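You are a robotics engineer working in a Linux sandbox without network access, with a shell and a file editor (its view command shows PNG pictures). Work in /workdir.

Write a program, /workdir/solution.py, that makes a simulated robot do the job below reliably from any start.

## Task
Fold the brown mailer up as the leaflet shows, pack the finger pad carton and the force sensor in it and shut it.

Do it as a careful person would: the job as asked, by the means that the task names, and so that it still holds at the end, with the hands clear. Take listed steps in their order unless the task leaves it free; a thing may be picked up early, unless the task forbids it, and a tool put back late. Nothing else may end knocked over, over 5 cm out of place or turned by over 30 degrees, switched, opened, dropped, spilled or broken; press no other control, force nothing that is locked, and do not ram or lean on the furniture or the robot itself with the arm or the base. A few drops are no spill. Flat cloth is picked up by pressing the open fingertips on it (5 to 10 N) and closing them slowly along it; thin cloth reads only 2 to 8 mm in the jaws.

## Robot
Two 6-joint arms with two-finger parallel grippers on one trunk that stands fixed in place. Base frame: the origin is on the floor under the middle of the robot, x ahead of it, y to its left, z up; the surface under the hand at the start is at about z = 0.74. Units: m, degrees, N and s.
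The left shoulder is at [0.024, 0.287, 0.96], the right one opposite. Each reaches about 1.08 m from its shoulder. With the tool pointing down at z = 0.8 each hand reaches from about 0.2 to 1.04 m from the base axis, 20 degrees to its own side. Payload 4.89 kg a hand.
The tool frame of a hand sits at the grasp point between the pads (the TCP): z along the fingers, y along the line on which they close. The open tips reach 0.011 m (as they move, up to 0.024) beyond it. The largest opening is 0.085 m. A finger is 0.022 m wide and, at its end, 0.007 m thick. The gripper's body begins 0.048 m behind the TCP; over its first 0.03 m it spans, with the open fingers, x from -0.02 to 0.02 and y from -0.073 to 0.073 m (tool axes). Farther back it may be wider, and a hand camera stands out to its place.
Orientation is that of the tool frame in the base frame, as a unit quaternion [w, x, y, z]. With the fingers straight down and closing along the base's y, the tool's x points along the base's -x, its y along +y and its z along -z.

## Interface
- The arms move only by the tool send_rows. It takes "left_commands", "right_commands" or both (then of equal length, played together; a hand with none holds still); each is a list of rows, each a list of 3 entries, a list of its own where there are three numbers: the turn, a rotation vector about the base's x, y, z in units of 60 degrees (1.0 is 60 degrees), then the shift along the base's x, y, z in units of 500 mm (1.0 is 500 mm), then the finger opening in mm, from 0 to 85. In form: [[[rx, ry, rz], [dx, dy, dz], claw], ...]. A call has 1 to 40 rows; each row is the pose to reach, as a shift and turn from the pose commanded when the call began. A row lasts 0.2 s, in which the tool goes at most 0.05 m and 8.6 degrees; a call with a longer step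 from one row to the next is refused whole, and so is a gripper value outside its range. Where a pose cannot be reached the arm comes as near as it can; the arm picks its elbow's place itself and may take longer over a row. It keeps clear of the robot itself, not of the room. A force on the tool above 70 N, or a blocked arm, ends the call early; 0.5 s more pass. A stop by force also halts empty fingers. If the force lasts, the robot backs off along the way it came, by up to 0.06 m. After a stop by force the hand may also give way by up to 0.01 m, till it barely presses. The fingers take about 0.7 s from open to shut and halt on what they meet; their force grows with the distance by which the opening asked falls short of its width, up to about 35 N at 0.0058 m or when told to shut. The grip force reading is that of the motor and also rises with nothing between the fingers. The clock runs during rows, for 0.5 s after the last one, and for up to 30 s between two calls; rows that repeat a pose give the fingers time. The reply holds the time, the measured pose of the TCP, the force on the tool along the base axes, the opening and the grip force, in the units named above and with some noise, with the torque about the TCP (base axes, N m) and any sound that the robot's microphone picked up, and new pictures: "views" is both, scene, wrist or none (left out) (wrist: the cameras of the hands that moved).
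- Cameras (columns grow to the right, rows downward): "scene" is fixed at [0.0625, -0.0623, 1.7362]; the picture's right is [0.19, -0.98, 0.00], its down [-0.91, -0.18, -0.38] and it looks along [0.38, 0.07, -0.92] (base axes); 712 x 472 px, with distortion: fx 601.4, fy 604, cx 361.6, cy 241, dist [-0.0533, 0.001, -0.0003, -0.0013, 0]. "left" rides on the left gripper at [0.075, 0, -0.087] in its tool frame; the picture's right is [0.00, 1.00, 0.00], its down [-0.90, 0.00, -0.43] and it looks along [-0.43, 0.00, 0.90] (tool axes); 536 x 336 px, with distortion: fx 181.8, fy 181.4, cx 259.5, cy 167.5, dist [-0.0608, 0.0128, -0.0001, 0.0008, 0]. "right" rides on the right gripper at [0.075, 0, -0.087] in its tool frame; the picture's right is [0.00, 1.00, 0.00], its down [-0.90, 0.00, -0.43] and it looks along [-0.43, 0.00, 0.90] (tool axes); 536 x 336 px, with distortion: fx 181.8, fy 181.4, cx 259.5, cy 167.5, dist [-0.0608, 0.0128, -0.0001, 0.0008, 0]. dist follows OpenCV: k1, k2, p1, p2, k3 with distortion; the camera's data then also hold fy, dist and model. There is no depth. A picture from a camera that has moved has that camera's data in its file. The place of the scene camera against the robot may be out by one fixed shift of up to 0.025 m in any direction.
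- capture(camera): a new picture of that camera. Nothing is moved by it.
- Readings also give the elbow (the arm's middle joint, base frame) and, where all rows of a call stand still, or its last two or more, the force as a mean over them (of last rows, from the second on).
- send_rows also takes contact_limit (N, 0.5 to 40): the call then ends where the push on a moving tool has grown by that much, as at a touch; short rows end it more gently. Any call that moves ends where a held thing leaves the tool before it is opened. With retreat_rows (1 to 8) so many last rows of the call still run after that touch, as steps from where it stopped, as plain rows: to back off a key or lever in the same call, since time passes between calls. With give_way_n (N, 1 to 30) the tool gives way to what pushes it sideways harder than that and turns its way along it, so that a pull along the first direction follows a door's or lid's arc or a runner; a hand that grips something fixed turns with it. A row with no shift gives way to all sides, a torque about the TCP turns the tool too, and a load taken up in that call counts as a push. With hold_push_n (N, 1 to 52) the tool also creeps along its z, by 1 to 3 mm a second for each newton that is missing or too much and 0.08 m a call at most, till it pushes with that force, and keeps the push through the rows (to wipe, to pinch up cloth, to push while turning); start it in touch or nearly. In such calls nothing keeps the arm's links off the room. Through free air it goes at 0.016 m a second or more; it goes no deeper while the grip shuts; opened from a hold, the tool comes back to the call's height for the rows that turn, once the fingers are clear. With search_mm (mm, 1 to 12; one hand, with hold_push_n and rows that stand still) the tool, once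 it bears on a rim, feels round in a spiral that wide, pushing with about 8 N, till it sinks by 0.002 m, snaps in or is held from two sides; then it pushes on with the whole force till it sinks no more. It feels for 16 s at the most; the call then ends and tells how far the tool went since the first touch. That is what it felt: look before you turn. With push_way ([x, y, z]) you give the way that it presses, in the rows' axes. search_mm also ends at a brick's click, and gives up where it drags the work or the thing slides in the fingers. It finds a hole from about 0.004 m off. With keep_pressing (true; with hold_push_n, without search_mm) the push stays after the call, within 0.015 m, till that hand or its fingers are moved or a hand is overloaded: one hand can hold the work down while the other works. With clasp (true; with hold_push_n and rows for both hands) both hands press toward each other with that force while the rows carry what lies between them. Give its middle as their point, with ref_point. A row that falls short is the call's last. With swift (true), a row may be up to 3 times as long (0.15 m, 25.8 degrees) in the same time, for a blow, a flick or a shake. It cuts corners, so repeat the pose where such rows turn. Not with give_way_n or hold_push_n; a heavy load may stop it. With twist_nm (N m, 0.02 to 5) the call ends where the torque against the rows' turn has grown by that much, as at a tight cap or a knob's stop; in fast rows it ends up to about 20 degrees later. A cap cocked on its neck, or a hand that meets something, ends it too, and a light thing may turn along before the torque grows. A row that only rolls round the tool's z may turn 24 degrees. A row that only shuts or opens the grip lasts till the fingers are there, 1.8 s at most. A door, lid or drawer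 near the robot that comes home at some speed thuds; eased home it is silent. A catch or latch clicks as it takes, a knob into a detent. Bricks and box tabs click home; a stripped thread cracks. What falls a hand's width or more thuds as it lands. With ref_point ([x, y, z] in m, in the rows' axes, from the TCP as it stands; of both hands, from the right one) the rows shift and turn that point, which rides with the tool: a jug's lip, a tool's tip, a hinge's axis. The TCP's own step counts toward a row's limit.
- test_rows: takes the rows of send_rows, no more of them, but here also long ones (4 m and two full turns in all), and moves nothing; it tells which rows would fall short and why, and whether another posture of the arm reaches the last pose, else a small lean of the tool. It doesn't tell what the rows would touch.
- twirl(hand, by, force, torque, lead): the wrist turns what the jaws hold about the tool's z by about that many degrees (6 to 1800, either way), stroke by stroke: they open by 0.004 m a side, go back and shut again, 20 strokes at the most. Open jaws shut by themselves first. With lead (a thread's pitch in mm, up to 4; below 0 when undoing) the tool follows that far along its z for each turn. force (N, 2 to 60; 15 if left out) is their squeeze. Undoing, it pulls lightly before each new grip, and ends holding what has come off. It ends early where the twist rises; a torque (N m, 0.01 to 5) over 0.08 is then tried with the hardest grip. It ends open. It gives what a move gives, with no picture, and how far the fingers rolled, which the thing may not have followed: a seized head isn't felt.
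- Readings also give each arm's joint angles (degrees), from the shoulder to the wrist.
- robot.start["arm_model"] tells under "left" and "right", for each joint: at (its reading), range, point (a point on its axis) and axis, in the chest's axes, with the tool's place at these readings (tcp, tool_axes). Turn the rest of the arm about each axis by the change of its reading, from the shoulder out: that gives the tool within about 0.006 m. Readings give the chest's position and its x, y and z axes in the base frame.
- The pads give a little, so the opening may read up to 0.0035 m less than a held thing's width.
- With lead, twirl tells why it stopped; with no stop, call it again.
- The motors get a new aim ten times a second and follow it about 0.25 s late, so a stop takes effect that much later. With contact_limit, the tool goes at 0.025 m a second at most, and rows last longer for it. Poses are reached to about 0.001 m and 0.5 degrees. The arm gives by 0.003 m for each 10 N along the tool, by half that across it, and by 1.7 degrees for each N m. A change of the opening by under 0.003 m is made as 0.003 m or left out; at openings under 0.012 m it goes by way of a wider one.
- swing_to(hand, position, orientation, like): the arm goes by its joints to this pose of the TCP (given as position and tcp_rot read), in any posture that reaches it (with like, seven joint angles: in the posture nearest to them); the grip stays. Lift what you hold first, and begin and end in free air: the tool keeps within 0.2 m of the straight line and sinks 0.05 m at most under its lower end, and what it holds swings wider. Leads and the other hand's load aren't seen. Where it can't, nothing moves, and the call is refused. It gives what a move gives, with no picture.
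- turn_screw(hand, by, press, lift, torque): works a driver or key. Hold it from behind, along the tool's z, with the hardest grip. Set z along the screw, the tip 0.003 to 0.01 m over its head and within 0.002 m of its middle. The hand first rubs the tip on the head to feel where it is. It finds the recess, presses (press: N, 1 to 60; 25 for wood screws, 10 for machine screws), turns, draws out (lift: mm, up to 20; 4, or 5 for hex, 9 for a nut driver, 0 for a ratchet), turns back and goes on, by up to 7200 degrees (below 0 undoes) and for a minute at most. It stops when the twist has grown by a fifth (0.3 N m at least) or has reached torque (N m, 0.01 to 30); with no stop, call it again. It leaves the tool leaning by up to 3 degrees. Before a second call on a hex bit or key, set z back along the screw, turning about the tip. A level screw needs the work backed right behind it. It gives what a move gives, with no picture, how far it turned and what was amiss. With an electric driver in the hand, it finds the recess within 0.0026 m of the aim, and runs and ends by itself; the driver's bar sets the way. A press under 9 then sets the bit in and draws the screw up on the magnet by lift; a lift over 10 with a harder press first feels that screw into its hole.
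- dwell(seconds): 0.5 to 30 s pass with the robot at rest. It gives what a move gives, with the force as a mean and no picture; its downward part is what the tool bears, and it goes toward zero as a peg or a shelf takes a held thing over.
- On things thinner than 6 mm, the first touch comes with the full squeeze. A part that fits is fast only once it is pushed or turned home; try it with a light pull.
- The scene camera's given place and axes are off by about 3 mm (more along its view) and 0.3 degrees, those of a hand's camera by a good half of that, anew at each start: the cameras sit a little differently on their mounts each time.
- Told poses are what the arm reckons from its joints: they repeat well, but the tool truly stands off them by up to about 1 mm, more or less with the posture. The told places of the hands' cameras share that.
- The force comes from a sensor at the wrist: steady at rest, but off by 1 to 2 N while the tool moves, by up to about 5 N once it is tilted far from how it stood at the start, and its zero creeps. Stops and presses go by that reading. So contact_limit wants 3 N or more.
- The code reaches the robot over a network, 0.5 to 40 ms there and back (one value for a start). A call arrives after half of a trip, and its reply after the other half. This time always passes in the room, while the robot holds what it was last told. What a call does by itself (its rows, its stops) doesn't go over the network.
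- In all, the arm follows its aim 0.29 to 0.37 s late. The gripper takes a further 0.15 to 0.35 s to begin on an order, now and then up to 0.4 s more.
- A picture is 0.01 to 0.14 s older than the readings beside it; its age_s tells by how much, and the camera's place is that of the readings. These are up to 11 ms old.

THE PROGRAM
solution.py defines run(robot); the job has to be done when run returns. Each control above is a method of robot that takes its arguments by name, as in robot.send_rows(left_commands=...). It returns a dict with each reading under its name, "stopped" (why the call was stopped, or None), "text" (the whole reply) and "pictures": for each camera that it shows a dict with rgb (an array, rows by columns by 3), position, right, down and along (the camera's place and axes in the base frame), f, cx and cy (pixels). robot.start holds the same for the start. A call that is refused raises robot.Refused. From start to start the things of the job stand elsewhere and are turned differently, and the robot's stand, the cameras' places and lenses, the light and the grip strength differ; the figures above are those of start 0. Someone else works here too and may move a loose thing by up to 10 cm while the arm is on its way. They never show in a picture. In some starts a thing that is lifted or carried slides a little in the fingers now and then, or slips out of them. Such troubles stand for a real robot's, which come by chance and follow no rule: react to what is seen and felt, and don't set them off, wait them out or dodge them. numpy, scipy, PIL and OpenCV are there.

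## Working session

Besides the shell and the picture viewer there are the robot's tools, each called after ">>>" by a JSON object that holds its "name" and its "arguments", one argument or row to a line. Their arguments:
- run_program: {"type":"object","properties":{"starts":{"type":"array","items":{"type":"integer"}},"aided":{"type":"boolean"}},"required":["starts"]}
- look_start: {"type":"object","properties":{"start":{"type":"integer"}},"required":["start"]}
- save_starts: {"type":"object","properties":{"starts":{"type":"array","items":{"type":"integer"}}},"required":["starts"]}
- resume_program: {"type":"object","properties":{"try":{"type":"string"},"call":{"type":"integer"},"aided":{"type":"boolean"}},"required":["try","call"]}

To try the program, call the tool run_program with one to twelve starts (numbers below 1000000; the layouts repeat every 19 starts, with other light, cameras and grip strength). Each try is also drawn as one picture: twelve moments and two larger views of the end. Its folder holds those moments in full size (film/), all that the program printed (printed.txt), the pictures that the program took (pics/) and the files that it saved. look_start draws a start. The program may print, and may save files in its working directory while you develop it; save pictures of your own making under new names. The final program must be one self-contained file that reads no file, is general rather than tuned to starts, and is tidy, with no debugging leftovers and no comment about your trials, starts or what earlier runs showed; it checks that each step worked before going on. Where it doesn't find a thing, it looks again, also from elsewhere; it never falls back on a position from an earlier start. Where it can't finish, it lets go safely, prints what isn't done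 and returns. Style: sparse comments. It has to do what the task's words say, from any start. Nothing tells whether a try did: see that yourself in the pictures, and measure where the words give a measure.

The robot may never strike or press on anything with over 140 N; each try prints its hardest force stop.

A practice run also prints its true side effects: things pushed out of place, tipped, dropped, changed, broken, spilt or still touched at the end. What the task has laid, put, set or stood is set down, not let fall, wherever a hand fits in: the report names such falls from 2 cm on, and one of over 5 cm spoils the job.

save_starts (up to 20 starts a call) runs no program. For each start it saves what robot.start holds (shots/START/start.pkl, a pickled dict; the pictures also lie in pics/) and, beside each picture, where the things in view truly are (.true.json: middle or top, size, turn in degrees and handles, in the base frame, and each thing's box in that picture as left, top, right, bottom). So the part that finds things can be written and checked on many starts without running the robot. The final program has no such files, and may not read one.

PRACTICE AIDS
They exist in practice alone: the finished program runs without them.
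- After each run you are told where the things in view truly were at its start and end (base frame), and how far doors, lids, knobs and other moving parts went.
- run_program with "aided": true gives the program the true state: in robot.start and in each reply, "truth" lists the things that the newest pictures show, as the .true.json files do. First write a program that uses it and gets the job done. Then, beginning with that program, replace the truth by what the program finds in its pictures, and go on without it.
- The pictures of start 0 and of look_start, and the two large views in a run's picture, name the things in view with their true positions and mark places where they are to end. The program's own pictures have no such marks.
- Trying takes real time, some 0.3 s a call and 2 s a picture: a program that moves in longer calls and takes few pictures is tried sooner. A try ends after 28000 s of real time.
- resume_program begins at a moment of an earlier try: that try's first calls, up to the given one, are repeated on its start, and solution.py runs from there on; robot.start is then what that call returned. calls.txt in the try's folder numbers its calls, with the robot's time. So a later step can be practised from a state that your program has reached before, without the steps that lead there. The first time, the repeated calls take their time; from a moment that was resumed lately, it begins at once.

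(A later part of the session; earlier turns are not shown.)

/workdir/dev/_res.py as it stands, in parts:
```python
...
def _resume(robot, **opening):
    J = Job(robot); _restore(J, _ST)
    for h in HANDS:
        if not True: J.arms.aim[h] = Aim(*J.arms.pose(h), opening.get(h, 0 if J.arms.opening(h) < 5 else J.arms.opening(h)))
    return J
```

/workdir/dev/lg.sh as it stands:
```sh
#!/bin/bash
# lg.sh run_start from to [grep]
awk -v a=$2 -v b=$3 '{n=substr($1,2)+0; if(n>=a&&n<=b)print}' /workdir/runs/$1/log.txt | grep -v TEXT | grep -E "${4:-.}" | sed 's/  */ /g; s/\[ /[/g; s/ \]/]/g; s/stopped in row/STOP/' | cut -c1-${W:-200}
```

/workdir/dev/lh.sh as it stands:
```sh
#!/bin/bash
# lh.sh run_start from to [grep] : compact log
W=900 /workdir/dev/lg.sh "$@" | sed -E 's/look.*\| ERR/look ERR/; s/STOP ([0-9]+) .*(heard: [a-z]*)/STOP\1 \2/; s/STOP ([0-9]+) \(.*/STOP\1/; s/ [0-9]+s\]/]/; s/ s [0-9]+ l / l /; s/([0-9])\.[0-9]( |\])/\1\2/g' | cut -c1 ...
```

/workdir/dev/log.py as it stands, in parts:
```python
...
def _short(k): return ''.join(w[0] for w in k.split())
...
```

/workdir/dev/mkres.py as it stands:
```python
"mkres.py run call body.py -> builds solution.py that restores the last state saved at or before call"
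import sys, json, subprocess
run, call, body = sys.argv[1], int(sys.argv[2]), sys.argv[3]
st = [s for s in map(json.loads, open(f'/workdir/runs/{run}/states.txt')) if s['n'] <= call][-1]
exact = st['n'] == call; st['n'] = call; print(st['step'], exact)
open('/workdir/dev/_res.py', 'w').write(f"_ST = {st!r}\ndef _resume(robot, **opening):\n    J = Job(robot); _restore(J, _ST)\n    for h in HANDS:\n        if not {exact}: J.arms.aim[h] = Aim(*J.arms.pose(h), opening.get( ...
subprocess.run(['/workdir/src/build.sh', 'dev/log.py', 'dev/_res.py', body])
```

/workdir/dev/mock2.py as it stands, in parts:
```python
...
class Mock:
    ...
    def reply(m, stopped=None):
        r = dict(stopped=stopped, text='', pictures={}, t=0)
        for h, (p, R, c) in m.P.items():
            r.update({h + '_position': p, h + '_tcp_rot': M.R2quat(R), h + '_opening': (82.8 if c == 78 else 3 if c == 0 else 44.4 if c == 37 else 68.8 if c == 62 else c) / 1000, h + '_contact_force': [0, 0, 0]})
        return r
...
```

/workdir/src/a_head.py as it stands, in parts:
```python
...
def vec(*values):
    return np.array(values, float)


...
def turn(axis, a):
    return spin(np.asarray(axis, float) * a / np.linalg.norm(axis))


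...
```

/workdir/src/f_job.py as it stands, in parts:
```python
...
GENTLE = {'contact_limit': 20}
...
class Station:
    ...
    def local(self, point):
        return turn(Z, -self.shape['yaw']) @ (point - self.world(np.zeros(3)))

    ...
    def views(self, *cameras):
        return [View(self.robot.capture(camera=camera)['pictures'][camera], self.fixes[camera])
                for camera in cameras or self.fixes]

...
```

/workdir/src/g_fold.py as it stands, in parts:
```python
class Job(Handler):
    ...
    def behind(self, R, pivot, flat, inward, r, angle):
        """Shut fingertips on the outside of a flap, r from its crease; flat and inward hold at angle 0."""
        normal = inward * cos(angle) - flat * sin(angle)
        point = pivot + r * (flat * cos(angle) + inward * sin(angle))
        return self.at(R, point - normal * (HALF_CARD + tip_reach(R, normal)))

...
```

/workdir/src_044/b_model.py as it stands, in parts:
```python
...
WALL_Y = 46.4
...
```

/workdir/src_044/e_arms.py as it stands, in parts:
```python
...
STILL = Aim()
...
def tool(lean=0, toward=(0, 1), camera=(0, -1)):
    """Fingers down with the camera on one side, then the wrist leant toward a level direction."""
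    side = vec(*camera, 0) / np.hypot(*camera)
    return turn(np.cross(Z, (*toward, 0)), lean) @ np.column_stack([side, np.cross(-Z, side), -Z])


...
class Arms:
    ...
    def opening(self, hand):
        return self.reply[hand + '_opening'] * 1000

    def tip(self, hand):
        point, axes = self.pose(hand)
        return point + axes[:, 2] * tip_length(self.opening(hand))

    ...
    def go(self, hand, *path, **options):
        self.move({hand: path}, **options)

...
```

```bash
cd /workdir; dev/lh.sh 051_start3 296 350 "look|shut_lid|STUCK|let_go|grip_front|drag|press_at" | cut -c1-180 | head -40
```

```text
[305] look ERR [0 -1 -0] z-0 t0 bw=90 fw=89 liw=85 llw=92 low=89 lwt=94 riw=85 rlw=90 row=89 rwt=93 tf=44.7
[305] > shut_lid 
[307] press_at 903 l [-99 -7 90] o0 F[0 -0 0] r [240. -9 174] o0 F[0 -1 0.] 
[308] press_at 904 l [-99 -7 72] o0 F[0 -0 0] r [240. -9 174] o0 F[-0 -1 -0] 
[309] press_at 905 l [-99. -7 63] o0 F[-4 0 28] r [240. -9 175.] o0 F[0 -1 -0] 
[310] shut_lid 1336 l [-99 -7 63] o0 F[-4. 0 28] r [-0 43 216] o46 F[0 -0 -0] 
[311] shut_lid 1338 l [-99. -6 63] o0 F[-3 0 29.] r [-0. 29 148] o47 F[0 -1 6] 
[312] shut_lid 1339 l [-98 -6 63] o0 F[-1 0 30] r [-0 -13 89] o49 F[4 -2 22] 
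[313] shut_lid 1340 l [-99 -8 63] o0 F[-5 1 29] r [0 -41 89] o46 F[-0 -2 4] STOP5
[313] STUCK shut_lid: STOP5
[314] let_go 1355 l [-122. -18 163] o0 F[0 0 -0] r [0. -41 89] o46 F[-0 -0 4] 
[315] let_go 1355 l [-122. -18 163] o0 F[0 0 -0] r [3 -42 122] o46 F[0 0. -0] STOP4
[316] let_go 1355 l [-121 -18 163] o0 F[0 0 -0] r [10 -47. 203] o46 F[1. -0 -0] 
[320] look ERR [0 -1 -0] z-0 t0 bw=91 fw=89 liw=85 llw=92 low=89 lwt=94 l=31 riw=86 rlw=90 row=89 rwt=93 tf=63.6
[322] grip_front 923 l [-240 -9 175] o0 F[0 -0 1.] r [28 -62 75] o34 F[0. -0 -0] 
[323] grip_front 924 l [-240 -9 175] o0 F[0 -0 0] r [28 -57 55] o35 F[0 -1. 1.] STOP1
[324] let_go 1355 l [-240 -9 175] o0 F[0 -0 0] r [70 -79 158] o34 F[0 -0 -1] 
[328] look ERR [-0 -1 -0] z-0 t0 bw=91 fw=89 liw=85 llw=92 low=89 lwt=94 l=30 riw=86 rlw=90 row=89 rwt=93 tf=63.5
[330] grip_front 923 l [-240 -9 175.] o0 F[0 -0 0] r [28 -40. 77] o34 F[-0 -1 1] 
[331] grip_front 924 l [-240 -9 174] o0 F[0 -0 0] r [29 -40 63] o35 F[-0 -0 3] STOP1
[332] let_go 1355 l [-240 -9 174] o0 F[0 -0 0] r [70. -32 167] o34 F[0 -0 -0] 
[336] look ERR [0 -1 -0] z-0 t0 bw=90 fw=89 liw=85 llw=92 low=89 lwt=94 l=30 riw=86 rlw=90 row=89 rwt=93 tf=63.1
[338] grip_front 923 l [-240 -9 175.] o0 F[-0 -0 0] r [28 -50 78] o34 F[-0 -0 0] 
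[339] grip_front 924 l [-240 -9 174] o0 F[0 0 0] r [28 -47 60] o36 F[0 -0 -0] STOP1
[340] let_go 1355 l [-240 -9 175.] o0 F[0 0 0] r [29 -49 63] o48 F[0 -0 -0] 
[341] let_go 1355 l [-240 -9 175.] o0 F[0 -0 0] r [71 -55 168] o48 F[1. -0 -0] 
[345] look ERR [0 -10 -0] z-0 t0 bw=89 fw=89 liw=86 llw=92 low=89 lwt=93 l=30 riw=87 rlw=90 row=89 rwt=92 tf=62.9
[347] grip_front 923 l [-240 -9 175.] o0 F[0 -0 0] r [28 -54 77] o34 F[-0 -0 1] 
[348] grip_front 924 l [-240 -9 175.] o0 F[0 -0 0] r [28 -51. 64] o36 F[0 -0 3] STOP1
[349] let_go 1355 l [-240 -9 174] o0 F[0 -0 0] r [70 -64. 169] o35 F[0 -0 -1] 
```

```bash
cd /workdir && for s in 0 1 3 4 6 10; do echo "== $s"; awk '/> roll_side right/{f=1} /> roll_side left/{f=0} f' runs/051_start$s/log.txt | grep -E "latch 1148|stand_back 1185|\] look" | sed -E 's/  */ /g; s/\[ /[/g; s/ \]/]/g; s/look.* (bw=[0-9.]*) .*\| ERR.*(rwt.*)/look \1 \2/; s/stopped in row ([0-9]+).*/STOP\1/' | cut -c1-150; done; grep -n "force=32\|force=38" solution.py | cut -c1-60
```

```text
== 0
[186 390s] latch 1148 s 4 l [-27.8 -47.7 37.8] o2.7 F[0. -0.2 -0.9] r [88.2 -0. 25.8] o19.6 F[0.2 -0.6 -0.4] 
[192 397s] look bw=67.5 rwt=84.6
[198 415s] stand_back 1185 s 7 l [48.5 -57. 37.8] o2.7 F[-0.2 -0.9 0.5] r [200. 59.8 100.8] o0.0 F[1. -0.5 0.9] 
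[203 422s] look bw=76.0 rwt=80.8
[207 423s] look bw=76.0 rwt=80.8
[215 435s] look bw=74.1 rwt=80.6
[220 441s] look bw=76.2 rwt=80.6
[226 460s] stand_back 1185 s 8 l [48.7 -56.7 37.5] o2.7 F[0.2 -0.9 -0.8] r [200.2 59.4 100.5] o0.0 F[1.1 -1.1 1.1] 
[231 466s] look bw=90.6 rwt=80.2
[238 478s] look bw=90.3 rwt=94.1
== 1
[193 383s] latch 1148 s 4 l [-27.9 -47.5 37.5] o2.9 F[-1.9 0.8 -1.3] r [89. -0.3 26.7] o19.6 F[0.6 0.4 -1.1] 
[199 390s] look bw=69.2 rwt=86.3
[205 408s] stand_back 1185 s 7 l [48.6 -56.9 37.1] o2.9 F[-1.3 -0.3 0.1] r [200.2 59.1 99.5] o0.0 F[1.6 0.2 -1.7] 
[210 414s] look bw=75.9 rwt=80.7
[214 416s] look bw=75.8 rwt=80.7
[220 434s] stand_back 1185 s 8 l [49.6 -49.2 41.2] o3.6 F[-2.3 -1. 8.1] r [200.2 59.1 99.6] o0.0 F[1.4 -0.2 -0.8] 
[225 440s] look bw=90.7 rwt=79.8
[232 452s] look bw=90.5 rwt=94.0
[240 463s] look bw=90.8 rwt=93.9
[245 469s] look bw=90.3 rwt=93.9
== 3
[165 352s] latch 1148 s 4 l [-28. -47.3 37.8] o2.7 F[0.2 -0.3 0.] r [88.3 0.5 25.6] o20.0 F[0.3 0.8 -1.1] 
[171 360s] look bw=69.7 rwt=82.6
[177 378s] stand_back 1185 s 8 l [50.3 -47.3 37.6] o2.7 F[0.5 -0.5 0.5] r [200.7 61. 99.5] o0.0 F[-3. -4.2 1.1] 
[182 384s] look bw=91.0 rwt=81.1
[189 396s] look bw=91.0 rwt=94.4
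== 4
[199 418s] latch 1148 s 4 l [-28. -47.7 37.7] o2.9 F[0.3 -0.3 0.4] r [88.4 0. 25.4] o19.6 F[0.8 -0.4 -0.8] 
[205 425s] look bw=71.5 rwt=82.9
[211 443s] stand_back 1185 s 7 l [48.6 -57.1 37.2] o2.9 F[0.5 0.2 0.7] r [199.7 60.1 100.] o0.0 F[4.7 0.5 0.8] 
[216 449s] look bw=88.8 rwt=81.4
[223 461s] look bw=88.8 rwt=94.2
[231 472s] look bw=89.4 rwt=94.1
[236 478s] look bw=88.9 rwt=94.1
== 6
[206 406s] latch 1148 s 4 l [-27.9 -47.4 37.5] o2.8 F[0.4 0.1 0.8] r [88. -0.2 26.2] o19.6 F[0.2 0.3 0.6] 
[212 414s] look bw=67.1 rwt=86.1
[218 432s] stand_back 1185 s 7 l [49. -56.9 37.4] o2.8 F[0.2 0.8 0.9] r [200.4 59.7 100.] o0.0 F[-3.5 2.2 -0.2] 
[223 439s] look bw=75.6 rwt=81.1
[227 440s] look bw=75.8 rwt=81.1
[233 459s] stand_back 1185 s 8 l [49.5 -57.2 37.5] o2.8 F[0. 0.7 3.] r [200. 58.9 100.4] o0.0 F[-3.8 2.6 -0.2] 
[238 465s] look bw=91.3 rwt=79.6
[245 477s] look bw=91.2 rwt=94.2
[253 488s] look bw=90.9 rwt=94.1
[258 494s] look bw=90.8 rwt=94.1
== 10
[179 361s] latch 1148 s 4 l [-28. -47.6 38.1] o2.8 F[0. 0.1 -1.4] r [87.8 0.5 25.6] o20.0 F[0. 0.5 -0.4] 
[185 369s] look bw=70.7 rwt=87.0
[191 386s] stand_back 1185 s 7 l [48.7 -56.7 38.] o2.8 F[-0.6 -0.3 -1.8] r [200. 59.3 100.6] o0.0 F[1.2 -1. 0.7] 
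[196 393s] look bw=76.0 rwt=81.9
[200 394s] look bw=75.8 rwt=81.9
[206 413s] stand_back 1185 s 8 l [49. -57.1 38.] o2.8 F[-1. 0.1 -2.] r [200.3 59.5 100.2] o0.0 F[1.2 -1.3 0.9] 
[211 419s] look bw=90.7 rwt=80.4
[218 431s] look bw=90.5 rwt=94.0
[226 442s] look bw=91.1 rwt=94.0
[231 448s] look bw=90.3 rwt=94.0
1147:            arms.touch(hand, self.side_aim(hand, 90, 7,
1184:        self.arms.touch('right', *map(push, np.linspace
```

```bash
cd /workdir && for s in 0 1 3 4 6 10 5 17; do echo "== $s"; dev/lh.sh 051_start$s 150 260 "stand_back 1184" | cut -c1-120; done; for s in 0 1 3 4 5 6 10 17; do echo -n "$s: "; dev/lh.sh 051_start$s 250 450 "shut_lid 1339" | sed 's/.* r /r /' | tr '\n' '|'; echo; done
```

```text
== 0
[197] stand_back 1184 l [49. -57 38] o3 F[-3 -1 1] r [78 55. 50.] o0 F[5 0 -1] STOP13
[225] stand_back 1184 l [48 -57 37] o2 F[-3 0 0.] r [75 41 48] o0 F[5. -1. 1] 
== 1
[204] stand_back 1184 l [48 -57 37] o3 F[-5 0 0] r [79 56 51] o0 F[4 0. -2] STOP13
[219] stand_back 1184 l [48 -55 39] o4 F[-19. 5 9] r [76 46. 48] o0 F[19 -6 -7] 
== 3
[176] stand_back 1184 l [49 -52 37] o3 F[-16 3 3] r [77 47. 48] o0 F[13 -9 -0] 
== 4
[210] stand_back 1184 l [48 -56 37] o2 F[1 -0 0] r [79 55 51.] o0 F[4 0 0] STOP13
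== 6
[217] stand_back 1184 l [49 -57 38] o3 F[-3 -0 4.] r [78 56 49] o0 F[0. 2 -3.] STOP13
[232] stand_back 1184 l [49 -58 37] o2 F[-3 0 3] r [75 41 49] o0 F[0 2 1] 
== 10
[190] stand_back 1184 l [49. -57. 39] o3 F[-3 -1 0] r [79 56 50] o0 F[4 -0 -1] STOP13
[205] stand_back 1184 l [49. -58 37] o3 F[-6 1 -0] r [74 41 49] o0 F[6 -3 1] 
== 5
[233] stand_back 1184 l [49 -59 38.] o3 F[-1 1 -0] r [78 54. 50] o0 F[1 -3 -2] STOP13
== 17
[182] stand_back 1184 l [49 -58 38] o3 F[-5 1 2] r [79 54 51] o0 F[5 2 -3] STOP13
[197] stand_back 1184 l [48 -55 38] o5 F[-17 5 7] r [76 45 48] o0 F[17 -2 -6] 
0: r [0 -16 81] o46 F[0 -3 5] |
1: r [1 -14 83] o48 F[-0 -2. 8] |
3: r [-0 -13 89] o49 F[4 -2 22] |
4: r [1 -11 91] o47 F[-0 -0 2] STOP25|r [0 -14 83.] o47 F[2. -2 6] |
5: r [0 -14 82] o47 F[1 -2 7] |
6: r [0 -15 83.] o47 F[0 -1 7] |
10: r [0 -15 81] o47 F[0 0 7] |
17: r [0 -14 82] o47 F[-0 -0 8.] |
```

```bash
cd /workdir && dev/lh.sh 051_start17 205 232 "roll_over|look|STUCK|let_go|items" | cut -c1-170 | head -20; grep "\] items" runs/051_start17/log.txt | tail -2| cut -c1-200; dev/lh.sh 051_start4 128 133 "fold_ear "|cut -c1-150;  dev/lh.sh 051_start5 151 156 "fold_ear "|cut -c1-150
```

```text
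[210] look ERR [0 0 -0] z-0 t0 lbe=85 lfe=92 riw=85 row=89 rwt=94.1
[211] roll_over 1106 l [-251. -8 20] o8 F[-5 1 1] r [240 -10 174] o0 F[1. 0 -1] STOP6
[211] STUCK roll_side: STOP6
[212] let_go 1355 l [-251 -8 20] o19 F[-5 2. 9] r [239 -11. 174] o0 F[0 0 -1] 
[213] let_go 1355 l [-342. -8 86] o20 F[-5 2 0] r [239 -10 174] o0 F[0 0 -1] 
[217] look ERR [0 0 -0] z-0 t0 lbe=85 lfe=92 riw=85 row=89 rwt=94.1
[218] roll_over 1106 l [-250 0 17] o9 F[-5 2 0] r [239 -10 174] o0 F[0 1 -1] STOP6
[218] STUCK roll_side: STOP6
[219] let_go 1355 l [-251. 0 18] o21 F[-5. 2 2] r [239 -10 174] o0 F[0 0 -1] 
[220] let_go 1355 l [-339 0 86] o21 F[-5. 2 -0] r [239 -10 174] o0 F[0 1. -1] 
[224] look ERR [0 0 -0] z-0 t0 lbe=85 lfe=92 riw=85 row=89 rwt=94.1
[225] roll_over 1106 l [-250 0 17] o0 F[-5 1 1] r [240 -10 174] o0 F[1 0 -1] STOP6
[225] STUCK roll_side: STOP6
[226] let_go 1355 l [-339 2 86] o0 F[-5 1 -0] r [240 -10 174] o0 F[0 0 -1] 
[230] look ERR [0 0 -0] z-0 t0 lbe=85 lfe=92 riw=85 row=89 rwt=94.1
[231] roll_over 1106 l [-252. 0 13] o0 F[-5 3 19] r [239 -10 174] o0 F[0 1 -1] 
[24 38s] items fs [410.3 351.    0. ]  fpc [ 345.5 -324.8   13.5]  edge 304.0
[37 56s] items fs [410.3 351.    0. ]  fpc [ 410.3 -361.7   13.5]  edge 304.0
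[128] fold_ear 1055 l [-65. -26 22] o0 F[2 0. 2.] r [28 -48. 37] o2 F[0 -0 0] 
[129] fold_ear 1056 d l [-65. -26 22] o0 F[2 -0 2.] r [28 -48 37] o2 F[0 -0 0] 
[130] fold_ear 1057 l [-149 -15 34] o0 F[2. -1 2] r [28 -47 37] o2 F[1 0. 0] 
[130] > fold_ear left back
[131] fold_ear 1053 l [-110 73 22] o0 F[2 -0 2] r [28 -47 37] o2 F[1 0 0] 
[132] fold_ear 1055 l [-111 25 23] o0 F[3. -1 2.] r [30 -50 37] o3 F[0 -0 1.] STOP14
[151] fold_ear 1055 l [-65 -26 22] o0 F[1 3 -1] r [28 -47 37] o2 F[-2 -2 1] 
[152] fold_ear 1056 d l [-65 -26 22] o0 F[1 3 -1] r [28 -47 37] o2 F[-2. -2 0] 
[153] fold_ear 1057 l [-149 -15 35] o0 F[-0 2 -1] r [28 -47 37] o2 F[-1 -2 1] 
[153] > fold_ear left back
[154] fold_ear 1053 l [-110 73 22] o0 F[1 3. -0] r [28 -47 37] o2 F[-1 -0 2] 
[155] fold_ear 1055 l [-116 31 24] o0 F[2 2 -1] r [30 -50 38] o3 F[-2 -2 0] STOP13
```

```bash
cd /workdir && grep -E "find fs" runs/051_start17/log.txt | tail -5 | head -2 | cut -c1-120; dev/lh.sh 051_start4 118 127 "look" | cut -c1-150;  dev/lh.sh 051_start5 140 150 "look" | cut -c1-150; dev/lh.sh 051_start4 133 140 "look" | cut -c1-150; cat > dev/tr.py <<'E'
def tr(J, tag, hand, keys, cams=('scene', 'left', 'right')):
    J.views(*cams); T = J.robot.T
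    print(tag, J.local(J.arms.tip(hand)).round(1), f'o{J.arms.opening(hand):.0f}', (turn(Z, -J.shape['yaw']) @ vec(*J.arms.reply[hand + '_contact_force'])).round(0), ' '.join(f"{_short(k[13:])}={t['now']}" for k, t in sorted(T.items()) if _short(k[13:]) in keys.split()))
E
cat dev/tr.py > dev/x.py; cat >> dev/x.py <<'E'
def run(robot):
    J = _resume(robot); A = J.arms; self = J
    g, e, skew, lean, offset = -1, 1, -.1, 58, 3
    bar = tool(lean, (g, skew), (-g, -skew))
    def push(angle):
        return self.behind(bar, vec(g * 89.7, e * (WALL_Y + offset), 22), g * X, -e * Y, 30, angle)
    try:
        A.go('left', *map(push, range(-15, 50, 8)), **GENTLE)
        for a in range(57, 100, 8):
            A.go('left', push(a), STILL, STILL); tr(J, f'push {a}', 'left', 'bw fw lbe lfe l llw')
            if np.linalg.norm(A.reply['left_contact_force']) > 15: break
    except Stuck as e: print('stuck', e)
E
python3 dev/mkres.py 051_start4 131 dev/x.py
```

```text
[23 37s] find fs [410.3 351.    0. ] 13.2 err [1.3 1. ] yaw -115.0 tilt 0 z 0.749
[262 514s] find fs [365.6  79.8   0. ] 0.0 err [ -41.4 -281.2] yaw -112.0 tilt 0 z 0.749
[122] look ERR [-0 -0 -0] z0 t0 
[145] look ERR [-0 -0 0] z0 t0 
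[140] look ERR [-0 -0 -0] z-0 t0 lbe=28 lfe=91.4
1504 solution.py
fold_ear left back False
```

>>> {"name": "resume_program", "arguments": {
  "try": "051_start4",
  "call": 131,
  "aided": true
}}

```text
start 4: the program ran to its end; ended at 268 s after 25 calls; force stops 0; side effects: spares mailer front is still touched; spares mailer left back ear is still touched; picture: runs/052_start4/film.png
truly, at the start (base frame, m): brown mailer middle [0.421, -0.067, 0.741], turned -56.0 degrees; finger pad carton middle [0.632, -0.222, 0.749], turned -90.0 degrees; brown mailer inside top [0.424, -0.064, 0.743], turned -56.0 degrees; force sensor middle [0.478, 0.326, 0.749], turned -65.0 degrees; brown mailer right inner wall middle [0.53, -0.227, 0.741], turned to -0.0 degrees (shut 90.0, open 0.0); brown mailer right wall top middle [0.511, -0.199, 0.741], turned to -0.0 degrees (shut 90.0, open 0.0); brown mailer right outer wall middle [0.491, -0.17, 0.741], turned to -0.0 degrees (shut 90.0, open 0.0); brown mailer right back ear middle [0.546, -0.114, 0.741], turned to 0.0 degrees (shut 90.0, open 0.0); brown mailer right lid wing middle [0.607, -0.066, 0.741], turned to 0.0 degrees (shut 90.0, open 0.0); brown mailer right front ear middle [0.42, -0.201, 0.741], turned to -0.0 degrees (shut 90.0, open 0.0); brown mailer left lid wing middle [0.488, 0.107, 0.741], turned to 0.0 degrees (shut 90.0, open 0.0); leaflet middle [0.834, -0.099, 0.873], turned -84.0 degrees; brown mailer tuck flap middle [0.608, 0.062, 0.741], turned to -0.0 degrees (shut 90.0, open 0.0); brown mailer left back ear middle [0.422, 0.067, 0.741], turned to 0.0 degrees (shut 90.0, open 0.0); brown mailer back wall middle [0.485, -0.023, 0.741], turned to -0.0 degrees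 (shut 90.0, open 0.0); brown mailer lid middle [0.548, 0.02, 0.741], turned to -0.0 degrees (shut 90.0, open 0.0)
truly, at the end (base frame, m): brown mailer middle [0.414, -0.002, 0.742], turned -91.0 degrees; finger pad carton middle [0.601, -0.32, 0.749], turned -90.0 degrees; brown mailer inside top [0.418, -0.002, 0.743], turned -91.0 degrees; brown mailer left back ear middle [0.442, 0.085, 0.771], turned to 98.8 degrees (shut 90.0, open 0.0); brown mailer left outer wall middle [0.416, 0.123, 0.742], turned to 0.1 degrees (shut 90.0, open 0.0); brown mailer front wall middle [0.366, -0.001, 0.773], turned to 87.9 degrees (shut 90.0, open 0.0); brown mailer left front ear middle [0.388, 0.088, 0.772], turned to 91.4 degrees (shut 90.0, open 0.0); brown mailer left wall top middle [0.417, 0.158, 0.742], turned to 0.7 degrees (shut 90.0, open 0.0); brown mailer right front ear middle [0.364, -0.111, 0.772], turned to -1.0 degrees (shut 90.0, open 0.0); brown mailer left lid wing middle [0.461, 0.102, 0.849], turned to 0.0 degrees (shut 90.0, open 0.0); brown mailer left inner wall middle [0.418, 0.192, 0.743], turned to 0.7 degrees (shut 90.0, open 0.0); brown mailer back wall middle [0.46, -0.003, 0.773], turned to 90.6 degrees (shut 90.0, open 0.0); brown mailer lid middle [0.459, -0.003, 0.85], turned to 0.8 degrees (shut 90.0, open 0.0); brown mailer right outer wall middle [0.411, -0.127, 0.742], turned to 0.4 degrees (shut 90.0, open 0.0); brown mailer right back ear middle [0.458, -0.113, 0.772], turned to -1.1 degrees (shut 90.0, open 0.0); brown mailer right lid wing middle [0.456, -0.107, 0.849], turned to 0.5 degrees (shut 90.0, open 0.0)
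truly, parts that move: brown mailer right inner wall turns from 90 (shut) to 0 (open) degrees: -0 at the start, -0.5 to 1.6 on the way, 1.2 at the end; brown mailer right wall top turns from 90 (shut) to 0 (open) degrees: -0 at the start, -1.4 to 0.8 on the way, -1.4 at the end; brown mailer right outer wall turns from 90 (shut) to 0 (open) degrees: -0 at the start, -0.7 to 1.9 on the way, 0.4 at the end; brown mailer right back ear turns from 90 (shut) to 0 (open) degrees: 0 at the start, -4.2 to 0.5 on the way, -1.1 at the end; brown mailer right lid wing turns from 90 (shut) to 0 (open) degrees: 0 at the start, 0 to 0.6 on the way, 0.5 at the end; brown mailer right front ear turns from 90 (shut) to 0 (open) degrees: -0 at the start, -5.8 to 0.1 on the way, -1 at the end; brown mailer left lid wing turns from 90 (shut) to 0 (open) degrees: 0 at the start, 0 to 0 on the way, 0 at the end; brown mailer tuck flap turns from 90 (shut) to 0 (open) degrees: -0 at the start, -0 to 2.7 on the way, 1.5 at the end
push 57 [-116.7   31.9   22.3] o0 [-5.  9.  5.] bw=97.3 fw=90.3 lbe=31.1 lfe=91.4 llw=0.0 l=0.9
push 65 [-112.9   28.    21.8] o0 [-3.  6.  4.] bw=94.2 fw=90.5 lbe=44.2 lfe=91.4 llw=0.0 l=0.9
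push 73 [-109.2   25.    22.8] o0 [-3.  7.  4.] bw=93.7 fw=91.1 lbe=54.0 lfe=91.4 llw=0.0 l=0.9
push 81 [-103.2   21.4   21.7] o0 [-1.  3.  3.] bw=93.0 fw=89.7 lbe=78.3 lfe=91.4 llw=0.0 l=0.8
push 89 [-98.1  19.4  21.8] o0 [0. 3. 2.] bw=91.0 fw=87.9 lbe=89.5 lfe=91.4 llw=0.0 l=0.8
push 97 [-93.6  18.7  21.9] o0 [-1.  3.  3.] bw=90.6 fw=87.9 lbe=98.8 lfe=91.4 llw=0.0 l=0.8
```

```bash
cd /workdir && ls && wc -l src/*.py && cat src/build.sh && cat src/e_arms.py
```

```text
__pycache__
dev
pics
runs
shots
solution.py
src
src_044
start0
v
   58 src/a_head.py
   79 src/b_model.py
  182 src/c_see.py
   88 src/d_items.py
  166 src/e_arms.py
  314 src/f_job.py
  484 src/g_fold.py
   22 src/h_run.py
 1393 total
#!/bin/bash
cd /workdir; cat src/[a-z]_*.py "$@" > solution.py; python3 -m py_compile solution.py && wc -l solution.py
# ---------------------------------------------------------------- moving

Aim = namedtuple('Aim', 'point axes opening', defaults=(None, None, None))
STILL = Aim()
OPEN = 85


def tip_length(opening):
    """How far the fingertips reach beyond the TCP."""
    return float(np.interp(opening, [0, 20, 40, 60, 73, 85], [24, 24.1, 22.4, 18.8, 15.2, 10.8]))


def tip_reach(R, way):
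    """How far the shut fingertips stand out from their middle along way."""
    return 11 * abs(R[:, 0] @ way) + 7 * abs(R[:, 1] @ way)


def tool(lean=0, toward=(0, 1), camera=(0, -1)):
    """Fingers down with the camera on one side, then the wrist leant toward a level direction."""
    side = vec(*camera, 0) / np.hypot(*camera)
    return turn(np.cross(Z, (*toward, 0)), lean) @ np.column_stack([side, np.cross(-Z, side), -Z])


def lean_and_twist(R):
    """Splits tool axes so that blending them never swings the camera round the far side of the wrist."""
    axis = np.cross(-Z, R[:, 2])
    lean = axis / max(np.linalg.norm(axis), 1e-9) * np.degrees(np.arctan2(np.linalg.norm(axis), -R[2, 2]))
    side = spin(-lean) @ R[:, 0]
    return vec(lean[0], lean[1], np.degrees(np.arctan2(-side[1], -side[0])))


def from_lean_and_twist(angles):
    return spin((*angles[:2], 0)) @ turn(Z, angles[2]) @ tool(camera=(-1, 0))


class Arms:
    """Moves the hands through lists of aims in the base frame; what an aim leaves out stays as it is."""

    def __init__(self, robot):
        self.robot = robot
        self.reply = robot.start
        self.aim = {hand: Aim(*self.pose(hand), min(self.opening(hand), OPEN)) for hand in HANDS}
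        self.clicks = 0
        self.gripped = {}

    def pose(self, hand):
        w, x, y, z = self.reply[hand + '_tcp_rot']
        return vec(*self.reply[hand + '_position']) * 1000, Rotation.from_quat([x, y, z, w]).as_matrix()

    def opening(self, hand):
        return self.reply[hand + '_opening'] * 1000

    def tip(self, hand):
        point, axes = self.pose(hand)
        return point + axes[:, 2] * tip_length(self.opening(hand))

    def wait(self, seconds):
        self.hear(self.robot.dwell(seconds=seconds))

    def hear(self, reply):
        self.reply = reply
        self.clicks += len(re.findall(r'heard:.*click', reply['text']))

    def sync(self, hand):
        self.aim[hand] = Aim(*self.pose(hand), self.aim[hand].opening)

    def rows(self, hand, path, step, swing):
        rows, last = [], self.aim[hand]
        for aim in path:
            aim = Aim(*(old if new is None else new for old, new in zip(last, aim)))
            a, b = lean_and_twist(last.axes), lean_and_twist(aim.axes)
            turned = np.linalg.norm((b - a)[:2]) + abs((b - a)[2])
            n = max(1, int(np.ceil(max(np.linalg.norm(aim.point - last.point) / step, turned / swing) - 1e-6)))
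            rows += [Aim(last.point + (aim.point - last.point) * t, from_lean_and_twist(a + (b - a) * t), aim.opening)
                     for t in np.arange(1, n + 1) / n]
            last = aim
        return rows

    def send(self, rows, **options):
        commands = {
            hand + '_commands': [[(rotvec(row.axes @ self.aim[hand].axes.T) / 60).tolist(),
                                  ((row.point - self.aim[hand].point) / 500).tolist(),
                                  float(np.clip(row.opening, 0, OPEN))] for row in part]
            for hand, part in rows.items()}
        try:
            self.hear(self.robot.send_rows(views='none', **commands, **options))
        except self.robot.Refused as refusal:
            raise Stuck(f'a move was refused: {refusal}') from None
        stop = self.reply['stopped'] or ('out of reach' if 'out of reach' in self.reply['text'] else None)
        named = re.search(r'row (\d+)', stop or '')
        count = len(next(iter(rows.values())))
        done = min(int(named.group(1)), count) if named else count
        for hand, part in rows.items():
            self.aim[hand] = part[done - 1]
            if stop or 'hold_push_n' in options:
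                self.sync(hand)
        for hand, least in list(self.gripped.items()):
            if self.aim[hand].opening > least:
                del self.gripped[hand]
            elif self.opening(hand) < least:
                del self.gripped[hand]
                raise Slipped(f'the {hand} hand lost its grip')
        return stop, done

    def play(self, paths, step=40, swing=8, **options):
        """Gives why the move ended early, or None. Card that was only pushed may leave the fingers."""
        losses = 0
        while paths:
            rows = {hand: self.rows(hand, path, step, swing) for hand, path in paths.items()}
            count = max(map(len, rows.values()))
            rows = {hand: part + part[-1:] * (count - len(part)) for hand, part in rows.items()}
            n = min([40, count] + [k for hand, part in rows.items() for k, row in enumerate(part)
                                   if np.linalg.norm(rotvec(row.axes @ self.aim[hand].axes.T)) > 165])
            stop, done = self.send({hand: part[:n] for hand, part in rows.items()}, **options)
            if stop:
                losses += 1
                if 'left the tool' not in stop or losses > 5:
                    return stop
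                done -= 1
            paths = {hand: part[done:] for hand, part in rows.items() if part[done:]}
        return None

    def move(self, paths, **options):
        stop = self.play(paths, **options)
        if stop:
            raise Stuck(stop)

    def go(self, hand, *path, **options):
        self.move({hand: path}, **options)

    def touch(self, hand, *path, force=3, **options):
        """Moves till the tool meets something; tells whether it did."""
        stop = self.play({hand: path}, contact_limit=force, **options)
        if stop and 'force' not in stop:
            raise Stuck(stop)
        return bool(stop)

    def grip(self, hand, opening, least, most):
        """Closes the fingers; tells whether they stopped on something, and from then on watches for a slip."""
        self.go(hand, Aim(opening=opening), STILL)
        if least < self.opening(hand) < most:
            self.gripped[hand] = least
        return hand in self.gripped

    def press(self, hand, force, seconds, **options):
        self.go(hand, *[STILL] * round(seconds / .2), hold_push_n=force, push_way=[0, 0, -1], **options)

    def lift(self, hand, height):
        """Straight up into free air, where the arm's pose tells again what it was last told."""
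        point = self.aim[hand].point
        self.go(hand, Aim(vec(*point[:2], max(point[2] + 15, TABLE + height))), STILL)
        self.sync(hand)

    def withdraw(self, hand):
        """Sets down whatever the hand grips, lets go and backs out along the fingers."""
        if self.gripped.pop(hand, None):
            point = self.aim[hand].point
            self.play({hand: [Aim(point - Z * max(self.tip(hand)[2] - TABLE - 3, 0))]}, contact_limit=4)
        point, axes, opening = self.aim[hand]
        if point[2] < TABLE + 170:
            if self.opening(hand) > opening + 1.5:
                self.play({hand: [Aim(opening=min(self.opening(hand) + 12, OPEN)), STILL, STILL]})
            self.play({hand: [Aim(point + 4 * Z), Aim(point + 4 * Z - 110 * axes[:, 2]), STILL]}, step=15)
            self.sync(hand)
```

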